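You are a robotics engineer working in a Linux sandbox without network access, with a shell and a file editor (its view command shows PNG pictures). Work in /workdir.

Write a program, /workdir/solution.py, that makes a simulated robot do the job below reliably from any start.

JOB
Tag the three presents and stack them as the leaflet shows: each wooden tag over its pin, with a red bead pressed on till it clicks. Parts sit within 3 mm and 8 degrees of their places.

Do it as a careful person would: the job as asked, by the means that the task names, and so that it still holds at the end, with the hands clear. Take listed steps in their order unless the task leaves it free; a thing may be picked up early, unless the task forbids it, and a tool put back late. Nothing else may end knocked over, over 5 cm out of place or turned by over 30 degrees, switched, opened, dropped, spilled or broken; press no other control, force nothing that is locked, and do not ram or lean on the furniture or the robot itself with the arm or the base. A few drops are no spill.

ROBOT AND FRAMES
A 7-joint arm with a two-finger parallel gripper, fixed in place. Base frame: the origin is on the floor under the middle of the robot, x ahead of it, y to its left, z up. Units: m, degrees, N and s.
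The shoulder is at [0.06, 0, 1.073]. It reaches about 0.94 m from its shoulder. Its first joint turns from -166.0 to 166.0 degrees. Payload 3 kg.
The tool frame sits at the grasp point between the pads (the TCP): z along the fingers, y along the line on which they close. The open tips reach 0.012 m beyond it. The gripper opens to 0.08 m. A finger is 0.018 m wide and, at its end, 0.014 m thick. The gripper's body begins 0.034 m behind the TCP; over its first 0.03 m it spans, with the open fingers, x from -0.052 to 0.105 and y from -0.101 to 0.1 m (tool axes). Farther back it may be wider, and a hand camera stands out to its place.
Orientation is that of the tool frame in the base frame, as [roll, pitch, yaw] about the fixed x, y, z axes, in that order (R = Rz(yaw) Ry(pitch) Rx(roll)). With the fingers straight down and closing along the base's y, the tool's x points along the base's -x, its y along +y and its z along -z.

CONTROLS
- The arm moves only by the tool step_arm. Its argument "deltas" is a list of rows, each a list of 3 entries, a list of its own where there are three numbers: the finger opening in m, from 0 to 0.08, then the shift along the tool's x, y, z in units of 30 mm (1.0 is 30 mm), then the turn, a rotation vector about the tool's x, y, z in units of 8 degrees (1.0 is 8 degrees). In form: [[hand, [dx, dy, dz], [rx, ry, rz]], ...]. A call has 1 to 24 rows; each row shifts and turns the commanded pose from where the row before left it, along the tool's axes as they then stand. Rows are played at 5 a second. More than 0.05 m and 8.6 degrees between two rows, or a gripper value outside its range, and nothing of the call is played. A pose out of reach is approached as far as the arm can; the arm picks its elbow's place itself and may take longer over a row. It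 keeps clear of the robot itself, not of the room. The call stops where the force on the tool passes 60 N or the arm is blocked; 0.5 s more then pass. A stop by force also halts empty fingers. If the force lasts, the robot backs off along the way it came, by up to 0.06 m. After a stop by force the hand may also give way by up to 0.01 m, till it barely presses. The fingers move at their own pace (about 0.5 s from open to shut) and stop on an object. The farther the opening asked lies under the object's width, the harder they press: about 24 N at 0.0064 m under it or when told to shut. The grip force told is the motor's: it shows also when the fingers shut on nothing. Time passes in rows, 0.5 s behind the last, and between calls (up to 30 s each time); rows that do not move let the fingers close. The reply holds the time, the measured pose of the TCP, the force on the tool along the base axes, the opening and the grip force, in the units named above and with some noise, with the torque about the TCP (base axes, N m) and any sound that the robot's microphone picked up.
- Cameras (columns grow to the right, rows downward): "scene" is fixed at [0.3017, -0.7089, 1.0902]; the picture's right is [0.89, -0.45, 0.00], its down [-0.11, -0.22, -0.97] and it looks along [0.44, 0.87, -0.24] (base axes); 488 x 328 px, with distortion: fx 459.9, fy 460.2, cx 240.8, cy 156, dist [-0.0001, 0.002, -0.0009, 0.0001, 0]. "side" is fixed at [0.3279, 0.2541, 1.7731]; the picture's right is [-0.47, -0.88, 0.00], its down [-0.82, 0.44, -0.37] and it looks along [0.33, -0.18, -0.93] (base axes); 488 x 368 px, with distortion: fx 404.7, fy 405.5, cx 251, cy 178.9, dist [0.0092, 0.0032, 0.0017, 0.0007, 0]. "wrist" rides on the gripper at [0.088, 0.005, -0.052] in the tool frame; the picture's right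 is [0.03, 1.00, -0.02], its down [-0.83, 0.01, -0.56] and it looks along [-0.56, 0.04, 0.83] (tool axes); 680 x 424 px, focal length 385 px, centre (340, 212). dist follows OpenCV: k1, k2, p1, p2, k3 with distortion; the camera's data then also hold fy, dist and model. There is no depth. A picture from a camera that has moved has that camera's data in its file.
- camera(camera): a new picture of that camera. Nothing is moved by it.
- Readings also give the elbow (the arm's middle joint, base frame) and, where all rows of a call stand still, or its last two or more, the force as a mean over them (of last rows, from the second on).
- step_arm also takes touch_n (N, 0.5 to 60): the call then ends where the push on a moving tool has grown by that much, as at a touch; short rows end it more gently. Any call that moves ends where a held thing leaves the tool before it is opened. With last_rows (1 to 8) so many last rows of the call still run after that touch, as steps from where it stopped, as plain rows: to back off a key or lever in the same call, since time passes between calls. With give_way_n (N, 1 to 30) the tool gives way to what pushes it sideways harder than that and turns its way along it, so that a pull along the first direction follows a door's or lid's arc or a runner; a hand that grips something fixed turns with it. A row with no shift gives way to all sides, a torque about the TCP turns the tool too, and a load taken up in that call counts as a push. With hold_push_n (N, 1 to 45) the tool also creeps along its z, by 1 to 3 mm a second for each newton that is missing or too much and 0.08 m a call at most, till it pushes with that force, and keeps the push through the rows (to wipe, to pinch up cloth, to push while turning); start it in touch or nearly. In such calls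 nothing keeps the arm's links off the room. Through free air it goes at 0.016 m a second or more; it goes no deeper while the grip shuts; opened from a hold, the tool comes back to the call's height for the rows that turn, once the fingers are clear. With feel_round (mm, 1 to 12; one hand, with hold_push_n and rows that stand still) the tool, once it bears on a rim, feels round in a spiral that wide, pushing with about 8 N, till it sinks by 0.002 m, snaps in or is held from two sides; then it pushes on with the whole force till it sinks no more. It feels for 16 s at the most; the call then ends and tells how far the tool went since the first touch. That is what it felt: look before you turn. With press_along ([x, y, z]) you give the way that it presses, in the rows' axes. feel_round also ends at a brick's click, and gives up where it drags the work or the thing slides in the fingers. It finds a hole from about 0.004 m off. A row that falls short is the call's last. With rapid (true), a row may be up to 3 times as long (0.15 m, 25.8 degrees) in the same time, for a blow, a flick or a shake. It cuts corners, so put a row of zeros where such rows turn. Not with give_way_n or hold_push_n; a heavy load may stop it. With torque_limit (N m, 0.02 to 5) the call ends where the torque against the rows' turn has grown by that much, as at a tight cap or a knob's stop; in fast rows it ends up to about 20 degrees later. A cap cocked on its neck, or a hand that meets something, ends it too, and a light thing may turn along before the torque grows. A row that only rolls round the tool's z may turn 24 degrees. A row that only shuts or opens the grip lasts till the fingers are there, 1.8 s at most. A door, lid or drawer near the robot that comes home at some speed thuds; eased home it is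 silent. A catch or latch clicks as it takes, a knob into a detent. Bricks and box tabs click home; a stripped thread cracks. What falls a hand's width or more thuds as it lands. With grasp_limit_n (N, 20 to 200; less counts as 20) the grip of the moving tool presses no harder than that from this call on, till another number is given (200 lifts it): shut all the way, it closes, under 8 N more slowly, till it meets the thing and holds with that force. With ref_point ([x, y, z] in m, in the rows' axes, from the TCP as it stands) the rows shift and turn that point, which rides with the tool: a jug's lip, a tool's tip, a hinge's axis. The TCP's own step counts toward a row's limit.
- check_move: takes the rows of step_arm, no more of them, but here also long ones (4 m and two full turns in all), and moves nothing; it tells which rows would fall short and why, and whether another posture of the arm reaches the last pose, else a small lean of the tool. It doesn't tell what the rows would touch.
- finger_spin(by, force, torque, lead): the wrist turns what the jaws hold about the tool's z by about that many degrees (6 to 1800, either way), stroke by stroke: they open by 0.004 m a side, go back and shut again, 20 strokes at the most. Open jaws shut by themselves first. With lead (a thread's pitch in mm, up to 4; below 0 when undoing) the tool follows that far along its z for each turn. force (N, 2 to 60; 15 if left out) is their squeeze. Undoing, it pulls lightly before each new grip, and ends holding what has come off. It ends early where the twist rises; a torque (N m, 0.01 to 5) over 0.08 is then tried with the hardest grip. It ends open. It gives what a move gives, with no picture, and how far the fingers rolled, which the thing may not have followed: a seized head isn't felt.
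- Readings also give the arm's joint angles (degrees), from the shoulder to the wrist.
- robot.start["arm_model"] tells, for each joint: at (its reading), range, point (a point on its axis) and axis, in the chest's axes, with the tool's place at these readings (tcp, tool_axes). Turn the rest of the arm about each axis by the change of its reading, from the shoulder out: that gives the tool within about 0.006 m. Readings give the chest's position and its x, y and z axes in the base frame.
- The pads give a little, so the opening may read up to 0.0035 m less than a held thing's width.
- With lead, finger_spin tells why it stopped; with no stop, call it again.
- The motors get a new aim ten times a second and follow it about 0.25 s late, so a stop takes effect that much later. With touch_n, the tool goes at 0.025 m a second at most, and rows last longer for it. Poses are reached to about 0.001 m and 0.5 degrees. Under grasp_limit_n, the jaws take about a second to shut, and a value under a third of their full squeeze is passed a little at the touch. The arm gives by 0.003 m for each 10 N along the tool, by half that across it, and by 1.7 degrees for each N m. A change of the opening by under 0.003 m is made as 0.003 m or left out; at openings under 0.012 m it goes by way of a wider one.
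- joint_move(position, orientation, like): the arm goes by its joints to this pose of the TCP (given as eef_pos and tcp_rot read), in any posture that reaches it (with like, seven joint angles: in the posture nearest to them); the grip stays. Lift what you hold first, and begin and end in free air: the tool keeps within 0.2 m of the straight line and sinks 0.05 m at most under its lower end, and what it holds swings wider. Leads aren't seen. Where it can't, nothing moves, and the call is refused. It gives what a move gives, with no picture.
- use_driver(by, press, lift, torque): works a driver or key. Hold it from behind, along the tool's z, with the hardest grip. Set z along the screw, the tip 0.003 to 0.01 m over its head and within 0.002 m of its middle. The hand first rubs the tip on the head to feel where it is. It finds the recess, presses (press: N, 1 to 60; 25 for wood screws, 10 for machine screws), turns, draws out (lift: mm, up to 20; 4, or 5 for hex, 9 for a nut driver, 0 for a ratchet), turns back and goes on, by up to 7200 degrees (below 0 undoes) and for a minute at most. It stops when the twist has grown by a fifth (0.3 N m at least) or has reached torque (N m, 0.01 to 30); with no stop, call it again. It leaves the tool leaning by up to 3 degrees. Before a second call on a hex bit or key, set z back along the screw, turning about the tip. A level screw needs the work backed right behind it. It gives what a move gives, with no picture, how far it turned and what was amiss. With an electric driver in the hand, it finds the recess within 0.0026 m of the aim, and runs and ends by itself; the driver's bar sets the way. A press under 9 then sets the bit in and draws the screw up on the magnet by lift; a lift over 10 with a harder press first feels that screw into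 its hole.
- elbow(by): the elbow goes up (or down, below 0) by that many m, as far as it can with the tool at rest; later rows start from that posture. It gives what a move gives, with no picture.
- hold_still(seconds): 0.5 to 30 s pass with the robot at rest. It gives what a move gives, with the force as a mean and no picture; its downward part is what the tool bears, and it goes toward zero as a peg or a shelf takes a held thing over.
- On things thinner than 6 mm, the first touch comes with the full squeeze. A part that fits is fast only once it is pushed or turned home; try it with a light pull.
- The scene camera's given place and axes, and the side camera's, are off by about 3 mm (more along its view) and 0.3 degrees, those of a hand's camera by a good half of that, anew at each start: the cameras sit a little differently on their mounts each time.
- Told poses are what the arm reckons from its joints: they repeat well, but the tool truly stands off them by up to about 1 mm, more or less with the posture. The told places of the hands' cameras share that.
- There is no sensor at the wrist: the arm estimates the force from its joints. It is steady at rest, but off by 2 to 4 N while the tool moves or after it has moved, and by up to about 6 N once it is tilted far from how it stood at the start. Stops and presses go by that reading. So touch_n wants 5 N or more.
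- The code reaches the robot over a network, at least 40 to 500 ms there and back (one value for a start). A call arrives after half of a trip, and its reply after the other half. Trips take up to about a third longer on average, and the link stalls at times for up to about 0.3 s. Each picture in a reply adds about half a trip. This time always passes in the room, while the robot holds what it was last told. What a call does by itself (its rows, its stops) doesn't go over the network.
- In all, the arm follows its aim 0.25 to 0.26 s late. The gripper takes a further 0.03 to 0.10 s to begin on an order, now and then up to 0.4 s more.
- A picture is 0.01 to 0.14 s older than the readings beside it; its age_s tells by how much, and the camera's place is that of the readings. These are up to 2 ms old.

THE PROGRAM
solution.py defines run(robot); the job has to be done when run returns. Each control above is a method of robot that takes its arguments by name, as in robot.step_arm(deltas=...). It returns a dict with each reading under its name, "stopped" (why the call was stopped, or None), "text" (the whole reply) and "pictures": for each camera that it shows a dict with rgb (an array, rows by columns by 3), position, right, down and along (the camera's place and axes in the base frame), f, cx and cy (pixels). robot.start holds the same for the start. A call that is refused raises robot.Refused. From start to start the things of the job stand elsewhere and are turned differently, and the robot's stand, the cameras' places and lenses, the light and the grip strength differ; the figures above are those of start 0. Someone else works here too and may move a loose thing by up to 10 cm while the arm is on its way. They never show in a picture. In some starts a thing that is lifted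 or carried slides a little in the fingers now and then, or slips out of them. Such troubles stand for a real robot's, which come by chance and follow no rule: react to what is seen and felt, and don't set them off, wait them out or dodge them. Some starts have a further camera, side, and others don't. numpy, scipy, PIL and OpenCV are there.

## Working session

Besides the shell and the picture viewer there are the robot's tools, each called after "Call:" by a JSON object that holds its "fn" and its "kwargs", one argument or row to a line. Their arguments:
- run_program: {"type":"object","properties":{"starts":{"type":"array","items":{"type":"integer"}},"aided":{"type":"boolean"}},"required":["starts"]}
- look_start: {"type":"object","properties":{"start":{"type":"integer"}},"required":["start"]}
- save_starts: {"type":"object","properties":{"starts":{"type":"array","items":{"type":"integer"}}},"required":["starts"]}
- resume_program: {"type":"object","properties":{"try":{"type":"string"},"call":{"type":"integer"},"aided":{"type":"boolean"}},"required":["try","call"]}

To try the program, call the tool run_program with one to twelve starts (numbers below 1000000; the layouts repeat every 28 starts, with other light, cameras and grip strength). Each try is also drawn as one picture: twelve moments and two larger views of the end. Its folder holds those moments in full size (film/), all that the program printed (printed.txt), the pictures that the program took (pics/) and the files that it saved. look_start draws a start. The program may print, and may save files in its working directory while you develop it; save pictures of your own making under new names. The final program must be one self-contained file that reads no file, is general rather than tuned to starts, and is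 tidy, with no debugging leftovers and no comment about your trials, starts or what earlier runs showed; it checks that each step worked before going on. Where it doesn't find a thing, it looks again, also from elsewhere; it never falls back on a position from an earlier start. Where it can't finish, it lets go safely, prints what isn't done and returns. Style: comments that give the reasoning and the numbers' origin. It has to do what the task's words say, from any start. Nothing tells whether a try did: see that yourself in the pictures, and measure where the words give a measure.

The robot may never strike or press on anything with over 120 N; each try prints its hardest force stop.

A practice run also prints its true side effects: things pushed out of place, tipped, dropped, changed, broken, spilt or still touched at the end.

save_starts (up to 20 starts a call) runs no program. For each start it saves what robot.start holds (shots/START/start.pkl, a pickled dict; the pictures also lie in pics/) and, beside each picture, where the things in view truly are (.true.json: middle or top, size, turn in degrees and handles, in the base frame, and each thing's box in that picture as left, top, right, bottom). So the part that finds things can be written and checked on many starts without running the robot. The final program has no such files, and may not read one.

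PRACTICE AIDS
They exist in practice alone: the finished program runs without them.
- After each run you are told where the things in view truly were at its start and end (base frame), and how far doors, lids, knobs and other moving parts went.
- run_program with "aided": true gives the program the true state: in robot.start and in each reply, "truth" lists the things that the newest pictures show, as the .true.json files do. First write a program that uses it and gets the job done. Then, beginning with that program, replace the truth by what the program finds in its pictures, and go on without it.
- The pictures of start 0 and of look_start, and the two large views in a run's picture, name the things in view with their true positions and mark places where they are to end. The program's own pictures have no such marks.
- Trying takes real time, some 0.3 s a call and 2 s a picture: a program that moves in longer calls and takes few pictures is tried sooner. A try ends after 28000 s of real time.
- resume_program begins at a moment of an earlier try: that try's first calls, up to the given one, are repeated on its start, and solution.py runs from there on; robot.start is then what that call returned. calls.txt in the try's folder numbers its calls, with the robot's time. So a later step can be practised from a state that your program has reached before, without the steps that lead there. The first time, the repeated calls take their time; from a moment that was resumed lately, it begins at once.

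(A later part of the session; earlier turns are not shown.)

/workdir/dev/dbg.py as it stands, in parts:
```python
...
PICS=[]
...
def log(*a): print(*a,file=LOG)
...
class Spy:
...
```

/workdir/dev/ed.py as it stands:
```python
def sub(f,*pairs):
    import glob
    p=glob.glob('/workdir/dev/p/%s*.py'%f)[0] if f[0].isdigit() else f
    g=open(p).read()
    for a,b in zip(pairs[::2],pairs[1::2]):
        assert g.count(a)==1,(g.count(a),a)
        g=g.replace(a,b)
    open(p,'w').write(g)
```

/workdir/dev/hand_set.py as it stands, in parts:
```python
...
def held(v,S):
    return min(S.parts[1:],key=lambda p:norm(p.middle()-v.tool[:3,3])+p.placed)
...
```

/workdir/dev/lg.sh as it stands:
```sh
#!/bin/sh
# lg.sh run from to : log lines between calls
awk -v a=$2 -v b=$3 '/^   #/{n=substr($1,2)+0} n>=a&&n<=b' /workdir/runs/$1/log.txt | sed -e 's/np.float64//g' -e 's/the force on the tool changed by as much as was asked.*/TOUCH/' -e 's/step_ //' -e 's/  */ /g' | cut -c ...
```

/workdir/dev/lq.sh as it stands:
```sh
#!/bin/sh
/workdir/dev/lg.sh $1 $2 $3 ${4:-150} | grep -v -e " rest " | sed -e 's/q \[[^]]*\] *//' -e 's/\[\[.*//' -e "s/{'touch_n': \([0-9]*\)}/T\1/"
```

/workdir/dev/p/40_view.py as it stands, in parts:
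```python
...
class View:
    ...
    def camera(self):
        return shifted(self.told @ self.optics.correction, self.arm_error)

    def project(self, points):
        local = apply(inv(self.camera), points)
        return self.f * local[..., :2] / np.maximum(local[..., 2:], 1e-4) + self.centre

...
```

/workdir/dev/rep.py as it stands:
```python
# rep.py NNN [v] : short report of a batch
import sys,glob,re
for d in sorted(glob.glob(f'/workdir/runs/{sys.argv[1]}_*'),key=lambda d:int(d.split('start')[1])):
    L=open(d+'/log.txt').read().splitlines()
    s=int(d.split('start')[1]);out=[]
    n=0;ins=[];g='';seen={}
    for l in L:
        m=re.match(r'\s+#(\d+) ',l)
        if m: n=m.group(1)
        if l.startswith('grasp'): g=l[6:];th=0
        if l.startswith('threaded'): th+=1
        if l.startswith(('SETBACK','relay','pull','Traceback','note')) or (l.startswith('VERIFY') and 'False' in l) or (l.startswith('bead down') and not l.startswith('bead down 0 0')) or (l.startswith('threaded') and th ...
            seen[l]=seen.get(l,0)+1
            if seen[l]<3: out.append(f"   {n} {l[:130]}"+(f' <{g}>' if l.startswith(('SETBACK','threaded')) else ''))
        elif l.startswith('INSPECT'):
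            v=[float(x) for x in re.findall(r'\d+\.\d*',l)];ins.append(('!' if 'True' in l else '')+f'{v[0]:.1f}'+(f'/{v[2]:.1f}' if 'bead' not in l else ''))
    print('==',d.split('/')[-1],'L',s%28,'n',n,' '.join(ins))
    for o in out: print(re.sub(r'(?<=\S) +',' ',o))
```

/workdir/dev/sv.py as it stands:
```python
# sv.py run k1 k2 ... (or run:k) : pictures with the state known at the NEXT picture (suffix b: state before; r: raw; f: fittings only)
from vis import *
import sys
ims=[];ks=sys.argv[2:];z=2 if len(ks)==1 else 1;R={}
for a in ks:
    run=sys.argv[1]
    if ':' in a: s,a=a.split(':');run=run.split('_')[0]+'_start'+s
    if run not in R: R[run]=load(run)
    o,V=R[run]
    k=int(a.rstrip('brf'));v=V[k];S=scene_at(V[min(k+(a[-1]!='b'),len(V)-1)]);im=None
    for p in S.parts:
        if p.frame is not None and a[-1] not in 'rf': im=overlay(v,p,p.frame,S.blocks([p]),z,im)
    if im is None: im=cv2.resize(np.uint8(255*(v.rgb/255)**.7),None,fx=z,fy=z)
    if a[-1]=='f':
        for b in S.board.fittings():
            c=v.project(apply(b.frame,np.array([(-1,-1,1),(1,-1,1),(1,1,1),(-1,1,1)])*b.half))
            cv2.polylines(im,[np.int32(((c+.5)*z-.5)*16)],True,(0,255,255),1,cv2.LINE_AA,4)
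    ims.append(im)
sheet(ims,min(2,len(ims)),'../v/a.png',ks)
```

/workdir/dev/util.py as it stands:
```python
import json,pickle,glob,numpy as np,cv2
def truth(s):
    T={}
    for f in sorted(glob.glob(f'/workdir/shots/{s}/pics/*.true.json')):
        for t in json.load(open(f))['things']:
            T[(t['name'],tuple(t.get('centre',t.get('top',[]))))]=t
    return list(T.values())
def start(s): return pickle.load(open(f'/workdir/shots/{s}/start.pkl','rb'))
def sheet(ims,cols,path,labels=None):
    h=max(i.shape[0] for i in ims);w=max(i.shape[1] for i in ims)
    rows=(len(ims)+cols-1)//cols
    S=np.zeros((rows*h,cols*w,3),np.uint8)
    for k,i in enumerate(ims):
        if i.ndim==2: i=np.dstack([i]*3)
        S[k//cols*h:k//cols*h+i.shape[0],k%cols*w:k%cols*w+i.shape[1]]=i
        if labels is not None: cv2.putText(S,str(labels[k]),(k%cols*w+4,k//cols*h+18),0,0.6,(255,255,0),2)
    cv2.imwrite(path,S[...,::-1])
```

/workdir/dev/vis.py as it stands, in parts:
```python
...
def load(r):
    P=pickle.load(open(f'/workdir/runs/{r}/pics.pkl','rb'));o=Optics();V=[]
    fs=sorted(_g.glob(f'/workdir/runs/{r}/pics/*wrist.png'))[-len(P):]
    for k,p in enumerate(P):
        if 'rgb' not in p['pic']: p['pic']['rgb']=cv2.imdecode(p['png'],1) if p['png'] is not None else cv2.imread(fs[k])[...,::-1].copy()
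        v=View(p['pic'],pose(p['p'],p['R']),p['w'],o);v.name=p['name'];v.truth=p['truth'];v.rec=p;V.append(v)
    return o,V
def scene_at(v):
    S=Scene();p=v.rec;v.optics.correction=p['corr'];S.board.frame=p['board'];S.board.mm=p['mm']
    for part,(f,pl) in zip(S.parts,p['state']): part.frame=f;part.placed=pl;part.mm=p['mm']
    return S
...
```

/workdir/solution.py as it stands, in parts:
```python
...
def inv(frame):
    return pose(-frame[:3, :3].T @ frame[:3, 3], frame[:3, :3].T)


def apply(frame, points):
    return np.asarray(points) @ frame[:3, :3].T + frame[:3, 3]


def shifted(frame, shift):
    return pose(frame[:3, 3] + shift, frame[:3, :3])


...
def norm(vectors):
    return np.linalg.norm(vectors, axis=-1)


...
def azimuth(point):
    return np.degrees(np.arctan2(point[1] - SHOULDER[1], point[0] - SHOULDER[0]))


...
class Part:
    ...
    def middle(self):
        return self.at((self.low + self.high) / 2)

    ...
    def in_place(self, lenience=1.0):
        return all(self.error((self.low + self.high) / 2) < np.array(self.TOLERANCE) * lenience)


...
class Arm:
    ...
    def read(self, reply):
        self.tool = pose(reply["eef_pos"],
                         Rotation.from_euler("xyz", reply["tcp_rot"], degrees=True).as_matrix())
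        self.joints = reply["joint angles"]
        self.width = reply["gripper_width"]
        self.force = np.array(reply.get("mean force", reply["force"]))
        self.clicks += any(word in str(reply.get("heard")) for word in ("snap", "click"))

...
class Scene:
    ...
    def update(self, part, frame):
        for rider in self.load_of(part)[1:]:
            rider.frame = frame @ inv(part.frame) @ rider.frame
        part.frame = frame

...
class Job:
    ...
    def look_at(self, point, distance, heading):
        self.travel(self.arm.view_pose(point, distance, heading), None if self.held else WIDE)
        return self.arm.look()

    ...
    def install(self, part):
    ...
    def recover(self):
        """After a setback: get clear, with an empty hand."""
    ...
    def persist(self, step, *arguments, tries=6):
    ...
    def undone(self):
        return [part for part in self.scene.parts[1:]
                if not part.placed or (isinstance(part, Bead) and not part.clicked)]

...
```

View /workdir/v/a.png

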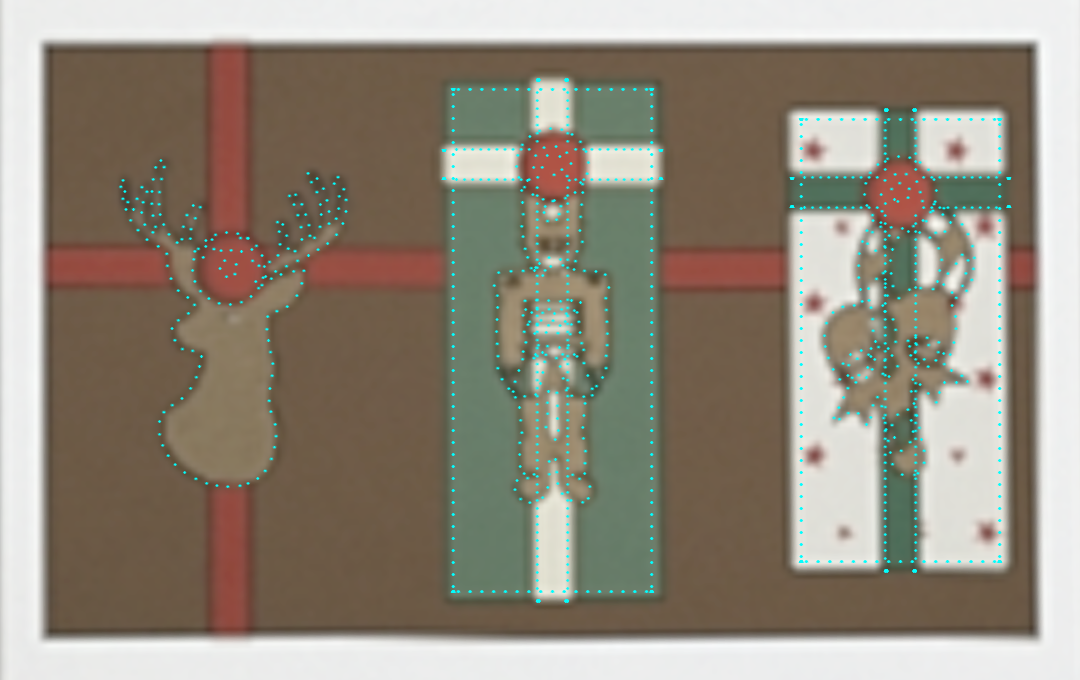

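```bash
cd /workdir/dev; python3 - <<'EOF'
from ed import sub
sub('70','not part.in_place(1.4))]','not part.in_place())]')
EOF
cat > drop.py <<'EOF'

# practice harness: let go of parts in mid-carry
DROPPED=set();_getattr=Spy.__getattr__;_bring=Job.bring;CARRY=[None]
RNG=None
def _b(s,gap):
    global RNG
    RNG=RNG or np.random.default_rng(int(s.scene.brown.mm*1e9)+SEED)
    i=s.scene.parts.index(s.held)
    if i in WHICH and i not in DROPPED: CARRY[0]=i
    try: return _bring(s,gap)
    finally: CARRY[0]=None
Job.bring=_b
def _g(s,name):
    f=_getattr(s,name)
    def call(**k):
        if name=='step_arm' and CARRY[0] is not None and len(k['deltas'])>=4 and 'touch_n' not in k:
            DROPPED.add(CARRY[0]);CARRY[0]=None;d=k['deltas'];r=int(RNG.uniform(*SHARE)*len(d));w=min(.08,JOB[0].arm.width+.012)
            rows=d[:r]+[[w,*x[1:]] for x in d[r:r+2]]
            log('note DROP',JOB[0].held.name,r,len(d));o=dict(f(deltas=rows));o['stopped']='the held thing left the tool'
            o2=f(deltas=[[w,[0,0,-.7],[0,0,0]]]);o.update({a:b for a,b in o2.items() if a!='stopped'});return o
        return f(**k)
    return call
Spy.__getattr__=_g
EOF
cat > drop_stat.py <<'EOF'
WHICH=range(1,9);SHARE=(0,.9);SEED=0
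def _work(s):
    s.persist(s.survey,tries=3);names=dict(zip(s.scene.parts,['big brown','slim green','starry','reindeer','nutcracker','candy']+['red bead']*3))
    for part in s.undone():
        try: s.install(part);continue
        except Setback as e: log('SETBACK',e);s.recover()
        at=part.middle();best=None
        for turn in (0,90,180,-90):
            spot=np.r_[at[:2],s.scene.board.frame[2,3]+.02]
            s.look_at(spot,.33,azimuth(spot)+turn)
            T=[t for t in PICS[-1]['truth'] if t['name'].startswith(names[part]) and all(norm(b.middle()-t['centre'])>.005 for b in s.scene.beads if b is not part)]
            if T: best=min(T,key=lambda t:norm(t['centre']-at));break
        if not best: log('note LOST',part.name);continue
        c=np.array(best['centre']);b=s.scene.brown
        log('note LANDED',part.name,'tilt',best['tilt'],'from',np.int32(apply(inv(b.frame),at)*1e3),'to',np.int32(apply(inv(b.frame),c)*1e3),'pic',len(PICS))
        if best['tilt']>8:
            for turn in (0,90,180,-90): s.look_at(c,.13 if isinstance(part,Bead) else .3,azimuth(c)+turn)
            if isinstance(part,Present): return
            part.frame=shifted(part.frame,c-at);continue
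        try: s.persist(s.install,part,tries=2)
        except Setback:
            if isinstance(part,Present): return
Job.work=_work
EOF
cat p/*.py dbg.py drop.py drop_stat.py > ../solution.py; sed -i 's/print(f"Not done.*/pass/; s/print(f"Trying again.*/pass/' ../solution.py; python3 -c "exec(open('../solution.py').read())"
```

```text
(no output)
```

Call:
{"fn": "run_program", "kwargs": {
  "starts": [28,29,33,35,38,40,42,51,52,54],
  "aided": true
}}

```text
start 28: the program ran to its end; ended at 148 s after 87 calls; force stops 0; side effects: none; picture: runs/020_start28/film.png
truly, at the start (base frame, m): big brown present middle [0.661, 0.104, 0.772], turned -176.0 degrees; slim green present middle [0.641, 0.31, 0.772], turned 40.0 degrees; starry present middle [0.77, 0.432, 0.772], turned -6.0 degrees; reindeer tag middle [0.758, -0.227, 0.754], turned -84.0 degrees; nutcracker tag middle [0.751, -0.148, 0.754], turned -90.0 degrees; candy cane tag middle [0.751, -0.082, 0.754], turned -89.0 degrees; red bead middle [0.644, -0.218, 0.753], turned 16.0 degrees; red bead middle [0.572, -0.1, 0.753], turned 144.0 degrees; red bead middle [0.635, -0.126, 0.753], turned 122.0 degrees
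truly, at the end (base frame, m): big brown present middle [0.661, 0.104, 0.772], turned -176.0 degrees; slim green present middle [0.658, 0.104, 0.815], turned -175.0 degrees; starry present middle [0.77, 0.432, 0.772], turned -6.0 degrees; reindeer tag middle [0.758, -0.227, 0.754], turned -84.0 degrees; nutcracker tag middle [0.751, -0.148, 0.754], turned -90.0 degrees; candy cane tag middle [0.751, -0.082, 0.754], turned -89.0 degrees; red bead middle [0.644, -0.218, 0.753], turned 16.0 degrees; red bead middle [0.572, -0.1, 0.753], turned 144.0 degrees; red bead middle [0.635, -0.126, 0.753], turned 122.0 degrees; tagging leaflet middle [1.003, 0.183, 0.87], turned -89.0 degrees; tagging board middle [0.691, 0.085, 0.745], turned -90.0 degrees
t 147.6 calls 87 pics 25 cpu 19

start 29: the program ran to its end; ended at 110 s after 52 calls; force stops 0; side effects: none; picture: runs/020_start29/film.png
truly, at the start (base frame, m): big brown present middle [0.407, 0.495, 0.778], turned 134.0 degrees; slim green present middle [0.242, 0.648, 0.778], turned 31.0 degrees; starry present middle [0.296, 0.786, 0.776], turned -156.0 degrees; reindeer tag middle [0.75, 0.228, 0.76], turned 127.0 degrees; nutcracker tag middle [0.699, 0.296, 0.76], turned 119.0 degrees; candy cane tag middle [0.646, 0.347, 0.76], turned 122.0 degrees; red bead middle [0.624, 0.191, 0.758], turned -137.0 degrees; red bead middle [0.552, 0.191, 0.758], turned -34.0 degrees; red bead middle [0.509, 0.235, 0.758], turned -128.0 degrees
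truly, at the end (base frame, m): big brown present middle [0.407, 0.495, 0.778], turned 134.0 degrees; slim green present middle [0.278, 0.617, 0.802], turned 59.0 degrees; starry present middle [0.296, 0.786, 0.776], turned -156.0 degrees; reindeer tag middle [0.75, 0.228, 0.76], turned 127.0 degrees; nutcracker tag middle [0.699, 0.296, 0.76], turned 119.0 degrees; candy cane tag middle [0.646, 0.347, 0.76], turned 122.0 degrees; red bead middle [0.624, 0.191, 0.758], turned -137.0 degrees; red bead middle [0.552, 0.191, 0.758], turned -34.0 degrees; red bead middle [0.509, 0.235, 0.758], turned -128.0 degrees
t 109.8 calls 52 pics 16 cpu 12

start 33: the program ran to its end; ended at 225 s after 123 calls; force stops 0; side effects: none; picture: runs/020_start33/film.png
truly, at the start (base frame, m): big brown present middle [0.447, 0.506, 0.78], turned 20.0 degrees; slim green present middle [0.243, 0.844, 0.771], turned -37.0 degrees; starry present middle [0.381, 0.704, 0.78], turned 180.0 degrees; reindeer tag middle [0.752, 0.305, 0.762], turned -58.0 degrees; nutcracker tag middle [0.7, 0.361, 0.762], turned 137.0 degrees; candy cane tag middle [0.653, 0.412, 0.762], turned -74.0 degrees; red bead middle [0.684, 0.258, 0.761], turned 12.0 degrees; red bead middle [0.554, 0.292, 0.761], turned 90.0 degrees; red bead middle [0.711, 0.223, 0.761], turned -76.0 degrees
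truly, at the end (base frame, m): big brown present middle [0.448, 0.507, 0.78], turned 20.0 degrees; slim green present middle [0.451, 0.508, 0.821], turned 20.0 degrees; starry present middle [0.467, 0.664, 0.778], turned 16.0 degrees; reindeer tag middle [0.752, 0.305, 0.762], turned -58.0 degrees; nutcracker tag middle [0.7, 0.361, 0.762], turned 137.0 degrees; candy cane tag middle [0.653, 0.412, 0.762], turned -74.0 degrees; red bead middle [0.684, 0.258, 0.761], turned 12.0 degrees; red bead middle [0.554, 0.292, 0.761], turned 90.0 degrees; red bead middle [0.711, 0.223, 0.761], turned -76.0 degrees; tagging board middle [0.496, 0.494, 0.753], turned -46.0 degrees; tagging leaflet middle [0.739, 0.696, 0.877], turned -36.0 degrees
t 224.8 calls 123 pics 33 cpu 22

start 35: the program ran to its end; ended at 118 s after 57 calls; force stops 0; side effects: none; picture: runs/020_start35/film.png
truly, at the start (base frame, m): big brown present middle [0.506, 0.495, 0.771], turned 142.0 degrees; slim green present middle [0.342, 0.464, 0.771], turned 21.0 degrees; starry present middle [0.273, 0.681, 0.771], turned 109.0 degrees; reindeer tag middle [0.733, 0.253, 0.752], turned 121.0 degrees; nutcracker tag middle [0.686, 0.313, 0.752], turned -70.0 degrees; candy cane tag middle [0.629, 0.366, 0.752], turned 136.0 degrees; red bead middle [0.588, 0.305, 0.751], turned 16.0 degrees; red bead middle [0.511, 0.261, 0.751], turned -83.0 degrees; red bead middle [0.65, 0.245, 0.751], turned 27.0 degrees; tagging board middle [0.475, 0.453, 0.742], turned -48.0 degrees
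truly, at the end (base frame, m): big brown present middle [0.506, 0.495, 0.771], turned 142.0 degrees; slim green present middle [0.358, 0.451, 0.769], turned -27.0 degrees; starry present middle [0.273, 0.681, 0.771], turned 109.0 degrees; reindeer tag middle [0.733, 0.253, 0.752], turned 121.0 degrees; nutcracker tag middle [0.686, 0.313, 0.752], turned -70.0 degrees; candy cane tag middle [0.629, 0.366, 0.752], turned 136.0 degrees; red bead middle [0.588, 0.305, 0.751], turned 16.0 degrees; red bead middle [0.511, 0.261, 0.751], turned -83.0 degrees; red bead middle [0.65, 0.245, 0.751], turned 27.0 degrees; tagging board middle [0.475, 0.453, 0.742], turned -48.0 degrees
t 117.9 calls 57 pics 19 cpu 15

start 38: the program ran to its end; ended at 492 s after 245 calls; force stops 0; side effects: none; picture: runs/020_start38/film.png
truly, at the start (base frame, m): big brown present middle [0.476, 0.52, 0.78], turned -105.0 degrees; slim green present middle [0.248, 0.655, 0.78], turned 166.0 degrees; starry present middle [0.25, 0.786, 0.78], turned -40.0 degrees; reindeer tag middle [0.723, 0.293, 0.761], turned -75.0 degrees; nutcracker tag middle [0.671, 0.354, 0.761], turned 151.0 degrees; candy cane tag middle [0.624, 0.407, 0.761], turned -82.0 degrees; red bead middle [0.642, 0.227, 0.759], turned 35.0 degrees; red bead middle [0.497, 0.302, 0.759], turned -10.0 degrees; red bead middle [0.621, 0.173, 0.759], turned 159.0 degrees; tagging board middle [0.462, 0.5, 0.751], turned -49.0 degrees
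truly, at the end (base frame, m): big brown present middle [0.476, 0.52, 0.78], turned -105.0 degrees; slim green present middle [0.475, 0.517, 0.824], turned -105.0 degrees; starry present middle [0.453, 0.433, 0.824], turned -105.0 degrees; reindeer tag middle [0.54, 0.557, 0.797], turned -98.0 degrees; nutcracker tag middle [0.553, 0.498, 0.781], turned -124.0 degrees; candy cane tag middle [0.603, 0.417, 0.759], turned -76.0 degrees; red bead middle [0.598, 0.447, 0.76], turned 173.0 degrees; red bead middle [0.625, 0.478, 0.76], turned -166.0 degrees; red bead middle [0.621, 0.173, 0.759], turned 159.0 degrees; tagging board middle [0.462, 0.5, 0.751], turned -49.0 degrees; tagging leaflet middle [0.702, 0.661, 0.875], turned -55.0 degrees; brass candle cup middle [0.897, 0.199, 0.768], turned -49.0 degrees
Giving up: the arm was stopped (stopped in row 3: the force on the tool changed by as much as was asked; the commanded pose now lies on the row's line, as far along as the tool got).
t 492.3 calls 245 pics 68 cpu 38

start 40: the program ran to its end; ended at 174 s after 107 calls; force stops 0; side effects: none; picture: runs/020_start40/film.png
truly, at the start (base frame, m): big brown present middle [0.519, 0.48, 0.774], turned 46.0 degrees; slim green present middle [0.47, 0.66, 0.774], turned -2.0 degrees; starry present middle [0.35, 0.737, 0.774], turned 80.0 degrees; reindeer tag middle [0.775, 0.232, 0.756], turned 126.0 degrees; nutcracker tag middle [0.725, 0.3, 0.756], turned 112.0 degrees; candy cane tag middle [0.674, 0.352, 0.756], turned 128.0 degrees; red bead middle [0.722, 0.16, 0.755], turned 98.0 degrees; red bead middle [0.668, 0.185, 0.755], turned 139.0 degrees; red bead middle [0.562, 0.222, 0.755], turned -100.0 degrees
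truly, at the end (base frame, m): big brown present middle [0.519, 0.48, 0.774], turned 46.0 degrees; slim green present middle [0.522, 0.482, 0.817], turned 46.0 degrees; starry present middle [0.488, 0.623, 0.796], turned 46.0 degrees; reindeer tag middle [0.775, 0.232, 0.756], turned 126.0 degrees; nutcracker tag middle [0.725, 0.3, 0.756], turned 112.0 degrees; candy cane tag middle [0.674, 0.352, 0.756], turned 128.0 degrees; red bead middle [0.722, 0.16, 0.755], turned 98.0 degrees; red bead middle [0.668, 0.185, 0.755], turned 139.0 degrees; red bead middle [0.562, 0.222, 0.755], turned -100.0 degrees; tagging board middle [0.532, 0.449, 0.747], turned -52.0 degrees; tagging leaflet middle [0.766, 0.684, 0.871], turned -37.0 degrees; tumbler middle [0.145, 0.821, 0.784], turned 96.0 degrees
t 174.3 calls 107 pics 31 cpu 19

start 42: the program ran to its end; ended at 485 s after 225 calls; force stops 0; side effects: none; picture: runs/020_start42/film.png
truly, at the start (base frame, m): big brown present middle [0.308, 0.618, 0.785], turned -118.0 degrees; slim green present middle [0.145, 0.757, 0.785], turned 172.0 degrees; starry present middle [0.038, 0.786, 0.785], turned 147.0 degrees; reindeer tag middle [0.63, 0.513, 0.766], turned 155.0 degrees; nutcracker tag middle [0.554, 0.555, 0.766], turned 171.0 degrees; candy cane tag middle [0.482, 0.594, 0.766], turned 137.0 degrees; red bead middle [0.557, 0.407, 0.765], turned 137.0 degrees; red bead middle [0.473, 0.433, 0.765], turned 145.0 degrees; red bead middle [0.457, 0.506, 0.765], turned 60.0 degrees; tagging board middle [0.31, 0.633, 0.756], turned -32.0 degrees
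truly, at the end (base frame, m): big brown present middle [0.308, 0.618, 0.785], turned -118.0 degrees; slim green present middle [0.309, 0.615, 0.829], turned -118.0 degrees; starry present middle [0.212, 0.723, 0.813], turned -156.0 degrees; reindeer tag middle [0.63, 0.513, 0.766], turned 155.0 degrees; nutcracker tag middle [0.554, 0.555, 0.766], turned 171.0 degrees; candy cane tag middle [0.482, 0.594, 0.766], turned 137.0 degrees; red bead middle [0.557, 0.407, 0.765], turned 137.0 degrees; red bead middle [0.473, 0.433, 0.765], turned 145.0 degrees; red bead middle [0.457, 0.506, 0.765], turned 60.0 degrees; tagging board middle [0.31, 0.633, 0.756], turned -32.0 degrees; tagging leaflet middle [0.368, 0.956, 0.881], turned -29.0 degrees
t 484.4 calls 225 pics 78 cpu 63

start 51: the program ran to its end; ended at 186 s after 100 calls; force stops 0; side effects: none; picture: runs/020_start51/film.png
truly, at the start (base frame, m): big brown present middle [0.488, 0.386, 0.78], turned -94.0 degrees; slim green present middle [0.33, 0.464, 0.78], turned 24.0 degrees; starry present middle [0.431, 0.586, 0.78], turned -132.0 degrees; reindeer tag middle [0.839, 0.179, 0.762], turned -29.0 degrees; nutcracker tag middle [0.773, 0.235, 0.762], turned -34.0 degrees; candy cane tag middle [0.708, 0.282, 0.762], turned 139.0 degrees; red bead middle [0.661, 0.183, 0.76], turned -119.0 degrees; red bead middle [0.79, 0.107, 0.76], turned -76.0 degrees; red bead middle [0.761, 0.304, 0.76], turned 78.0 degrees; tagging board middle [0.544, 0.343, 0.752], turned -40.0 degrees
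truly, at the end (base frame, m): big brown present middle [0.552, 0.336, 0.78], turned -94.0 degrees; slim green present middle [0.552, 0.333, 0.824], turned -94.0 degrees; starry present middle [0.51, 0.532, 0.779], turned 19.0 degrees; reindeer tag middle [0.839, 0.179, 0.762], turned -29.0 degrees; nutcracker tag middle [0.773, 0.235, 0.762], turned -34.0 degrees; candy cane tag middle [0.708, 0.282, 0.762], turned 139.0 degrees; red bead middle [0.661, 0.183, 0.76], turned -119.0 degrees; red bead middle [0.79, 0.107, 0.76], turned -76.0 degrees; red bead middle [0.761, 0.304, 0.76], turned 78.0 degrees; tagging leaflet middle [0.612, 0.694, 0.876], turned -43.0 degrees; tagging board middle [0.544, 0.343, 0.752], turned -40.0 degrees; spray bottle middle [0.844, 0.454, 0.879], turned 84.0 degrees
t 185.6 calls 100 pics 31 cpu 20

start 52: the program ran to its end; ended at 159 s after 86 calls; force stops 0; side effects: none; picture: runs/020_start52/film.png
truly, at the start (base frame, m): big brown present middle [0.515, 0.439, 0.767], turned -96.0 degrees; slim green present middle [0.451, 0.63, 0.767], turned 138.0 degrees; starry present middle [0.31, 0.637, 0.767], turned -36.0 degrees; reindeer tag middle [0.816, 0.234, 0.749], turned 143.0 degrees; nutcracker tag middle [0.76, 0.297, 0.749], turned -54.0 degrees; candy cane tag middle [0.717, 0.345, 0.749], turned 115.0 degrees; red bead middle [0.652, 0.217, 0.748], turned 155.0 degrees; red bead middle [0.842, 0.172, 0.739], turned 25.0 degrees; red bead middle [0.804, 0.145, 0.739], turned 8.0 degrees; tagging board middle [0.567, 0.439, 0.74], turned -50.0 degrees
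truly, at the end (base frame, m): big brown present middle [0.515, 0.439, 0.767], turned -96.0 degrees; slim green present middle [0.516, 0.431, 0.81], turned -93.0 degrees; starry present middle [0.386, 0.535, 0.766], turned -64.0 degrees; reindeer tag middle [0.816, 0.234, 0.749], turned 143.0 degrees; nutcracker tag middle [0.76, 0.297, 0.749], turned -54.0 degrees; candy cane tag middle [0.717, 0.345, 0.749], turned 115.0 degrees; red bead middle [0.652, 0.217, 0.748], turned 155.0 degrees; red bead middle [0.842, 0.172, 0.739], turned 25.0 degrees; red bead middle [0.804, 0.145, 0.739], turned 8.0 degrees; tagging board middle [0.567, 0.439, 0.74], turned -50.0 degrees; pen pot middle [0.368, 0.937, 0.781], turned -155.0 degrees
t 158.9 calls 86 pics 25 cpu 15

start 54: the program ran to its end; ended at 592 s after 375 calls; force stops 0; side effects: none; picture: runs/020_start54/film.png
truly, at the start (base frame, m): big brown present middle [0.564, 0.408, 0.786], turned -119.0 degrees; slim green present middle [0.335, 0.598, 0.786], turned 103.0 degrees; starry present middle [0.443, 0.716, 0.786], turned -44.0 degrees; reindeer tag middle [0.802, 0.13, 0.767], turned 123.0 degrees; nutcracker tag middle [0.755, 0.194, 0.767], turned -37.0 degrees; candy cane tag middle [0.71, 0.257, 0.767], turned 143.0 degrees; red bead middle [0.565, 0.168, 0.766], turned 107.0 degrees; red bead middle [0.726, 0.039, 0.766], turned -104.0 degrees; red bead middle [0.665, 0.175, 0.766], turned 98.0 degrees; tagging board middle [0.572, 0.373, 0.757], turned -58.0 degrees
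truly, at the end (base frame, m): big brown present middle [0.564, 0.407, 0.786], turned -119.0 degrees; slim green present middle [0.563, 0.405, 0.829], turned -119.0 degrees; starry present middle [0.521, 0.33, 0.829], turned -120.0 degrees; reindeer tag middle [0.786, 0.175, 0.762], turned 138.0 degrees; nutcracker tag middle [0.755, 0.194, 0.767], turned -37.0 degrees; candy cane tag middle [0.525, 0.328, 0.847], turned -120.0 degrees; red bead middle [0.616, 0.465, 0.814], turned -42.0 degrees; red bead middle [0.552, 0.312, 0.857], turned -7.0 degrees; red bead middle [0.566, 0.348, 0.809], turned -17.0 degrees; tagging board middle [0.572, 0.373, 0.757], turned -58.0 degrees; tagging leaflet middle [0.826, 0.528, 0.882], turned -63.0 degrees
t 591.8 calls 375 pics 104 cpu 74
```

```bash
cd /workdir/dev; python3 rep.py 020 | grep -v -e "note DROP" -e "slipped out" | sed 's/note LANDED//'
```

```text
== 020_start28 L 0 n 87 
   42  green present tilt 0 from [ 3 0 72] to [ 0 -17 26] pic 13
   71 SETBACK the starry present isn't where it was <starry present 3.7s y0 sh0 L[30 0] tw53>
   74  starry present tilt 0 from [-133 -318 -21] to [-134 -317 -16] pic 21
   79 SETBACK the starry present isn't where it was <starry present 3.7s y0 sh0 L[30 0] tw53>
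== 020_start29 L 1 n 52 
   41  green present tilt 24 from [127 -2 52] to [177 8 7] pic 12
== 020_start33 L 5 n 123 
   34 SETBACK the green present isn't seen in the fingers <green present 4.1s y0 sh0 L[30 0] tw-25>
   42  green present tilt 0 from [-115 226 -20] to [-114 226 -15] pic 12
   112  starry present tilt 90 from [63 77 93] to [ 71 141 -17] pic 29
== 020_start35 L 7 n 57 
   47  green present tilt 90 from [79 78 52] to [ 91 125 -17] pic 15
== 020_start38 L 10 n 245 
   39  green present tilt 0 from [ -48 -122 52] to [ -58 -159 -16] pic 12
   79  starry present tilt 0 from [ -89 -137 76] to [-120 -168 -15] pic 23
   124  reindeer tag tilt 0 from [-74 3 77] to [-52 51 1] pic 34
   130 SETBACK the reindeer tag can't be gripped where it lies <reindeer tag None>
   133 SETBACK the reindeer tag can't be gripped where it lies <reindeer tag None>
   149  nutcracker tag tilt 72 from [17 54 93] to [ 0 79 -14] pic 42
   177  candy cane tag tilt 13 from [ 72 113 89] to [ 64 147 -36] pic 50
   202  red bead tilt 123 from [18 53 95] to [ 0 154 -35] pic 58
   233  red bead tilt 77 from [22 68 97] to [ 37 135 -35] pic 66
== 020_start40 L 12 n 107 
   28 SETBACK the green present isn't where it was <green present 0.1s y0 sh0 L[0 0] tw30>
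   32  green present tilt 0 from [ 93 161 -21] to [ -3 163 -15] pic 11
   95  starry present tilt 26 from [90 32 72] to [ 80 122 5] pic 27
== 020_start42 L 14 n 225 
   39  green present tilt 0 from [ -29 -100 53] to [ -35 -143 -16] pic 12
   80  starry present tilt 0 from [ -10 -235 35] to [ -20 -287 -16] pic 23
   204 SETBACK the starry present couldn't be lined up <starry present 0.6s y0 sh0 L[0 0] tw-26>
== 020_start51 L 23 n 100 
   38  green present tilt 0 from [ -51 -117 53] to [ -59 -136 -15] pic 12
   88  starry present tilt 90 from [-120 -59 80] to [-193 -55 -17] pic 27
== 020_start52 L 24 n 86 
   39  green present tilt 0 from [-51 -17 63] to [-72 -25 27] pic 12
   75  starry present tilt 90 from [ 7 -42 105] to [ -81 -137 -16] pic 21
== 020_start54 L 26 n 375 
   36  green present tilt 0 from [ 2 0 72] to [ -6 -23 27] pic 12
   81  starry present tilt 0 from [-125 -153 54] to [-172 -203 -15] pic 23
   125  reindeer tag tilt 7 from [ 62 268 16] to [ 94 307 -38] pic 34
   131 SETBACK the reindeer tag can't be gripped where it lies <reindeer tag None>
   134 SETBACK the reindeer tag can't be gripped where it lies <reindeer tag None>
   138 SETBACK the nutcracker tag can't be gripped where it lies <nutcracker tag None>
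   142  nutcracker tag tilt 20 from [ 92 271 -35] to [ 92 271 -33] pic 40
   169  candy cane tag tilt 0 from [ 58 184 35] to [ 59 199 -33] pic 48
   213  red bead tilt 0 from [-15 52 94] to [ 28 129 -34] pic 60
   241 VERIFY red bead False [ 0.69 2.31 90.22]
   241 SETBACK the red bead doesn't sit right on the brown present <red bead 0.2s y0 sh0 L[0 0] tw127>
   283 VERIFY red bead False [0.42 1.71 0.28]
   283 SETBACK the red bead doesn't sit right on the brown present <red bead 0.0s y0 sh0 L[0 0] tw36>
   288 SETBACK the red bead isn't where it was <red bead 0.1s y0 sh0 L[0 0] tw59>
   292  red bead tilt 0 from [152 202 -36] to [213 194 -35] pic 84
   318 SETBACK the red bead can't be gripped where it lies <red bead None>
   337  red bead tilt 0 from [142 186 55] to [159 213 -35] pic 97
```

```bash
cd /workdir/dev; f(){ ./lq.sh $1 $2 $3 200 | grep -v -e settle -e TRUTH | uniq | cut -c1-150; }; f 020_start28 68 71; f 020_start33 31 34;  f 020_start42 90 99 | head -30; python3 - <<'EOF'
import pickle
for r,n in ((28,71),(33,34),(42,96)):
    P=pickle.load(open(f'/workdir/runs/020_start{r}/pics.pkl','rb'));print(r,[(k,p['name']) for k,p in enumerate(P) if abs(int(p['name'])-n)<4])
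EOF
```

```text
 #68 121.0 n=5 [769.7 432.2 830.7] F [-0.7, -0.6, 1.0] w 71.1 
 #69 122.5 n=2 T10 [769.7 432.2 812.4] F [-0.1, -1.1, 1.3] w 71.1 
 #70 123.7 elbow n=0 {'by': 0.2} [769.5 432.6 812.6] F [0.4, 0.6, 0.2] w 71.1 {'out of reach, approached as far as the arm can': 'row 1'}
 #71 pic 19
starry present fit 1.0 202.0 [769.9 432. 788. ] yaw -5.8 tilt 0.1 False 
SETBACK the starry present isn't where it was
 #31 70.5 n=8 T8 [242.6 843.4 782.5] F [-0.1, 2.2, -0.3] w 70.0 
 #32 71.8 n=2 [242.5 843.8 782.4] F [0.45, 3.05, 0.16] w 50.1 
 #33 72.9 n=2 [242.8 843.9 802.4] F [1.6, 3.1, -0.3] w 50.1 
 #34 pic 10
green present fit 1.0 85.0 [242.8 844.5 807.2] yaw -37.4 tilt 0.1 False 
SETBACK the green present isn't seen in the fingers
 #90 168.5 n=4 [ 63.4 771. 822.9] F [2.1, -0.7, -1.2] w 73.1 
 #91 171.0 n=8 T8 [ 64. 771.9 791.8] F [2.7, -2.8, 1.3] w 73.1 
 #92 173.0 n=2 [ 63.9 771.9 792. ] F [2.43, -2.96, 1.37] w 53.2 
 #93 174.2 n=2 [ 63.9 771.3 812.2] F [3.0, -2.4, -0.9] w 53.2 
 #94 pic 27
starry present is 0.985 193.0 [ 63.6 770.7 821.1] yaw 153.3 tilt 0.4
hold change [0.1 0.7 0.9] yaw -0.1 tilt 0.1
 #95 178.5 n=14 [264.2 539.8 891.5] F [0.3, -0.5, -1.3] w 53.2 
 #96 180.6 n=2 T10 [265.3 540.2 867.3] F [1.3, -2.3, 0.6] w 53.2 
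 #97 pic 28
starry present is 1.0 193.0 [265.8 539.7 876.6] yaw -118.0 tilt 0.4
hold change [0.2 0.1 0.4] yaw 0.1 tilt 0.0
brown present fit 1.0 7.0 [308.6 617.6 800.8] yaw -117.9 tilt 0.0 True None
 #98 185.6 n=15 [ 278.1 528.1 1002.7] F [1.12, -2.37, -0.17] w 53.2 
 #99 pic 29
brown present fit 0.974 39.0 [194.3 526.8 832.3] yaw 151.5 tilt 7.4 True 
28 [(19, '71'), (20, '74')]
33 [(10, '34')]
42 [(27, '94'), (28, '97'), (29, '99')]
```

```bash
cd /workdir/dev; grep -h "present fit 1.0.*False" ../runs/020_start28/log.txt ../runs/020_start33/log.txt ../runs/019_start25/log.txt | uniq | cut -c1-140 | head -6; ./lq.sh 020_start42 99 112 200 | grep -v -e settle -e TRUTH -e " n=" | uniq | cut -c1-130 | head -20; python3 sv.py 020_start28 19r 33:10r 42:28r 42:29r
```

```text
starry present fit 1.0 202.0 [769.9 432.  788. ] yaw -5.8 tilt 0.1 False [[60, 47, 29], [171, 135, 112]]
starry present fit 1.0 202.0 [769.9 431.9 787.8] yaw -5.8 tilt 0.1 False [[70, 55, 35], [192, 158, 131]]
starry present fit 1.0 202.0 [769.9 431.9 787.8] yaw -5.8 tilt 0.1 False [[70, 55, 35], [192, 157, 131]]
starry present fit 1.0 202.0 [769.9 431.9 787.8] yaw -5.8 tilt 0.1 False [[71, 56, 35], [192, 158, 131]]
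starry present fit 1.0 202.0 [769.9 431.9 787.8] yaw -5.8 tilt 0.1 False [[70, 55, 35], [192, 157, 131]]
green present fit 1.0 85.0 [242.8 844.5 807.2] yaw -37.4 tilt 0.1 False [[121, 110, 87], [120, 110, 87]]
 #99 pic 29
brown present fit 0.974 39.0 [194.3 526.8 832.3] yaw 151.5 tilt 7.4 True 
 #101 pic 30
brown present fit 0.074 148.0 [197.9 526.4 829.6] yaw 153.3 tilt 5.0 True None
 #103 pic 31
 #105 pic 32
 #109 pic 33
 #111 pic 34
```

View /workdir/v/a.png

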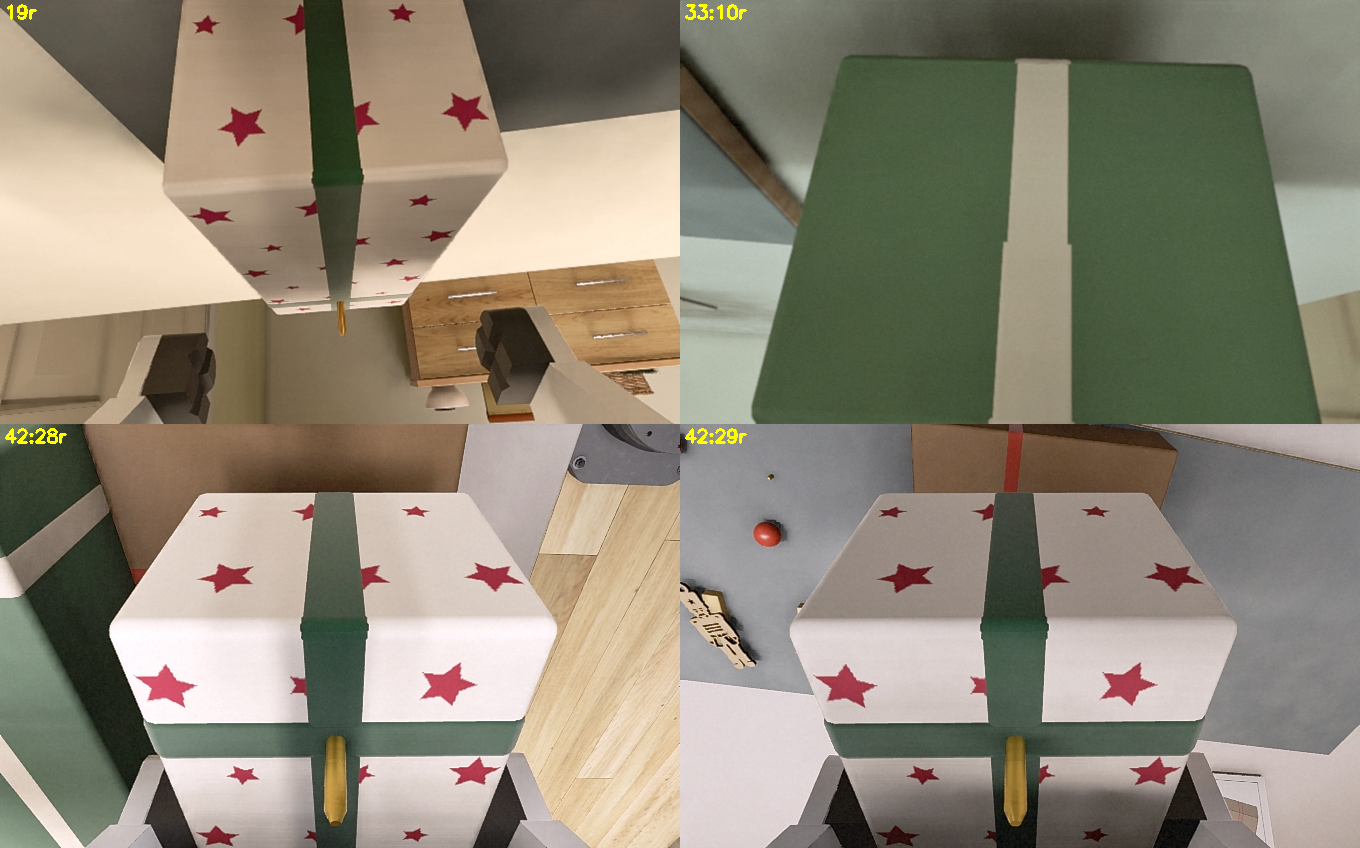

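```bash
cd /workdir/dev; python3 - <<'EOF'
from vis import *
o,V=load('020_start38');ims=[];lab=[]
G=lambda v:np.uint8(255*(v.rgb/255)**.7)
for k in (58,59,60,61,66,67):
    v=V[k];scene_at(v)
    t=min([t for t in v.truth if t['name']=='red bead' and t['tilt']>30],key=lambda t:norm(t['centre']-v.camera[:3,3]));u=np.int32(v.project(np.array(t['centre'])))
    ims.append(cv2.resize(G(v)[u[1]-38:u[1]+38,u[0]-38:u[0]+38],(225,225),interpolation=cv2.INTER_CUBIC));lab.append(f"{k} {t['tilt']}")
sheet(ims,6,'../v/b.png',lab);top=cv2.imread('../v/b.png')
ims=[];lab=[]
for r,k in ((38,42),(38,50),(38,33),(54,40),(29,12),(33,29),(40,27),(52,21)):
    o,V=load(f'020_start{r}');ims.append(G(V[k])[50:310,172:509]);lab.append(f'{r}:{k}')
sheet(ims,4,'../v/b.png',lab);b=cv2.imread('../v/b.png');cv2.imwrite('../v/a.png',np.vstack([top[:,:1348],b]))
EOF
cd ../runs; grep -h -B2 "left the tool" 01[0-9]_*/log.txt | grep -e step | sed -e 's/ F .* w / w /' -e 's/q \[[^]]*\] *//' | cut -c1-110
```

```text
   #101 169.8 step_ n=2  [384.4 464.7 823.3] w 0.0 stopped in row 2: the held thing left the tool; the command
   #56 100.2 step_ n=23  [234.4 692.  908. ] w 0.0 stopped in row 6: the held thing left the tool; the command
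   #34 69.8 step_ n=16  [466.5 568.9 835.1] w 0.0 stopped in row 9: the held thing left the tool; the commande
   #34 71.2 step_ n=17  [325.5 756.5 849.5] w 0.0 stopped in row 6: the held thing left the tool; the commande
   #125 231.8 step_ n=8  [528.5 423.1 876.4] w 0.0 stopped in row 7: the held thing left the tool; the command
   #231 415.1 step_ n=1  [644.2 384.9 809.2] w 27.0 
   #232 418.0 step_ n=24  [616.7 439.7 818.5] w 0.0 stopped in row 12: the held thing left the tool; the comma
   #33 77.5 step_ n=2  [470.1 659.7 809. ] w 0.0 stopped in row 1: the held thing left the tool; the commanded
```

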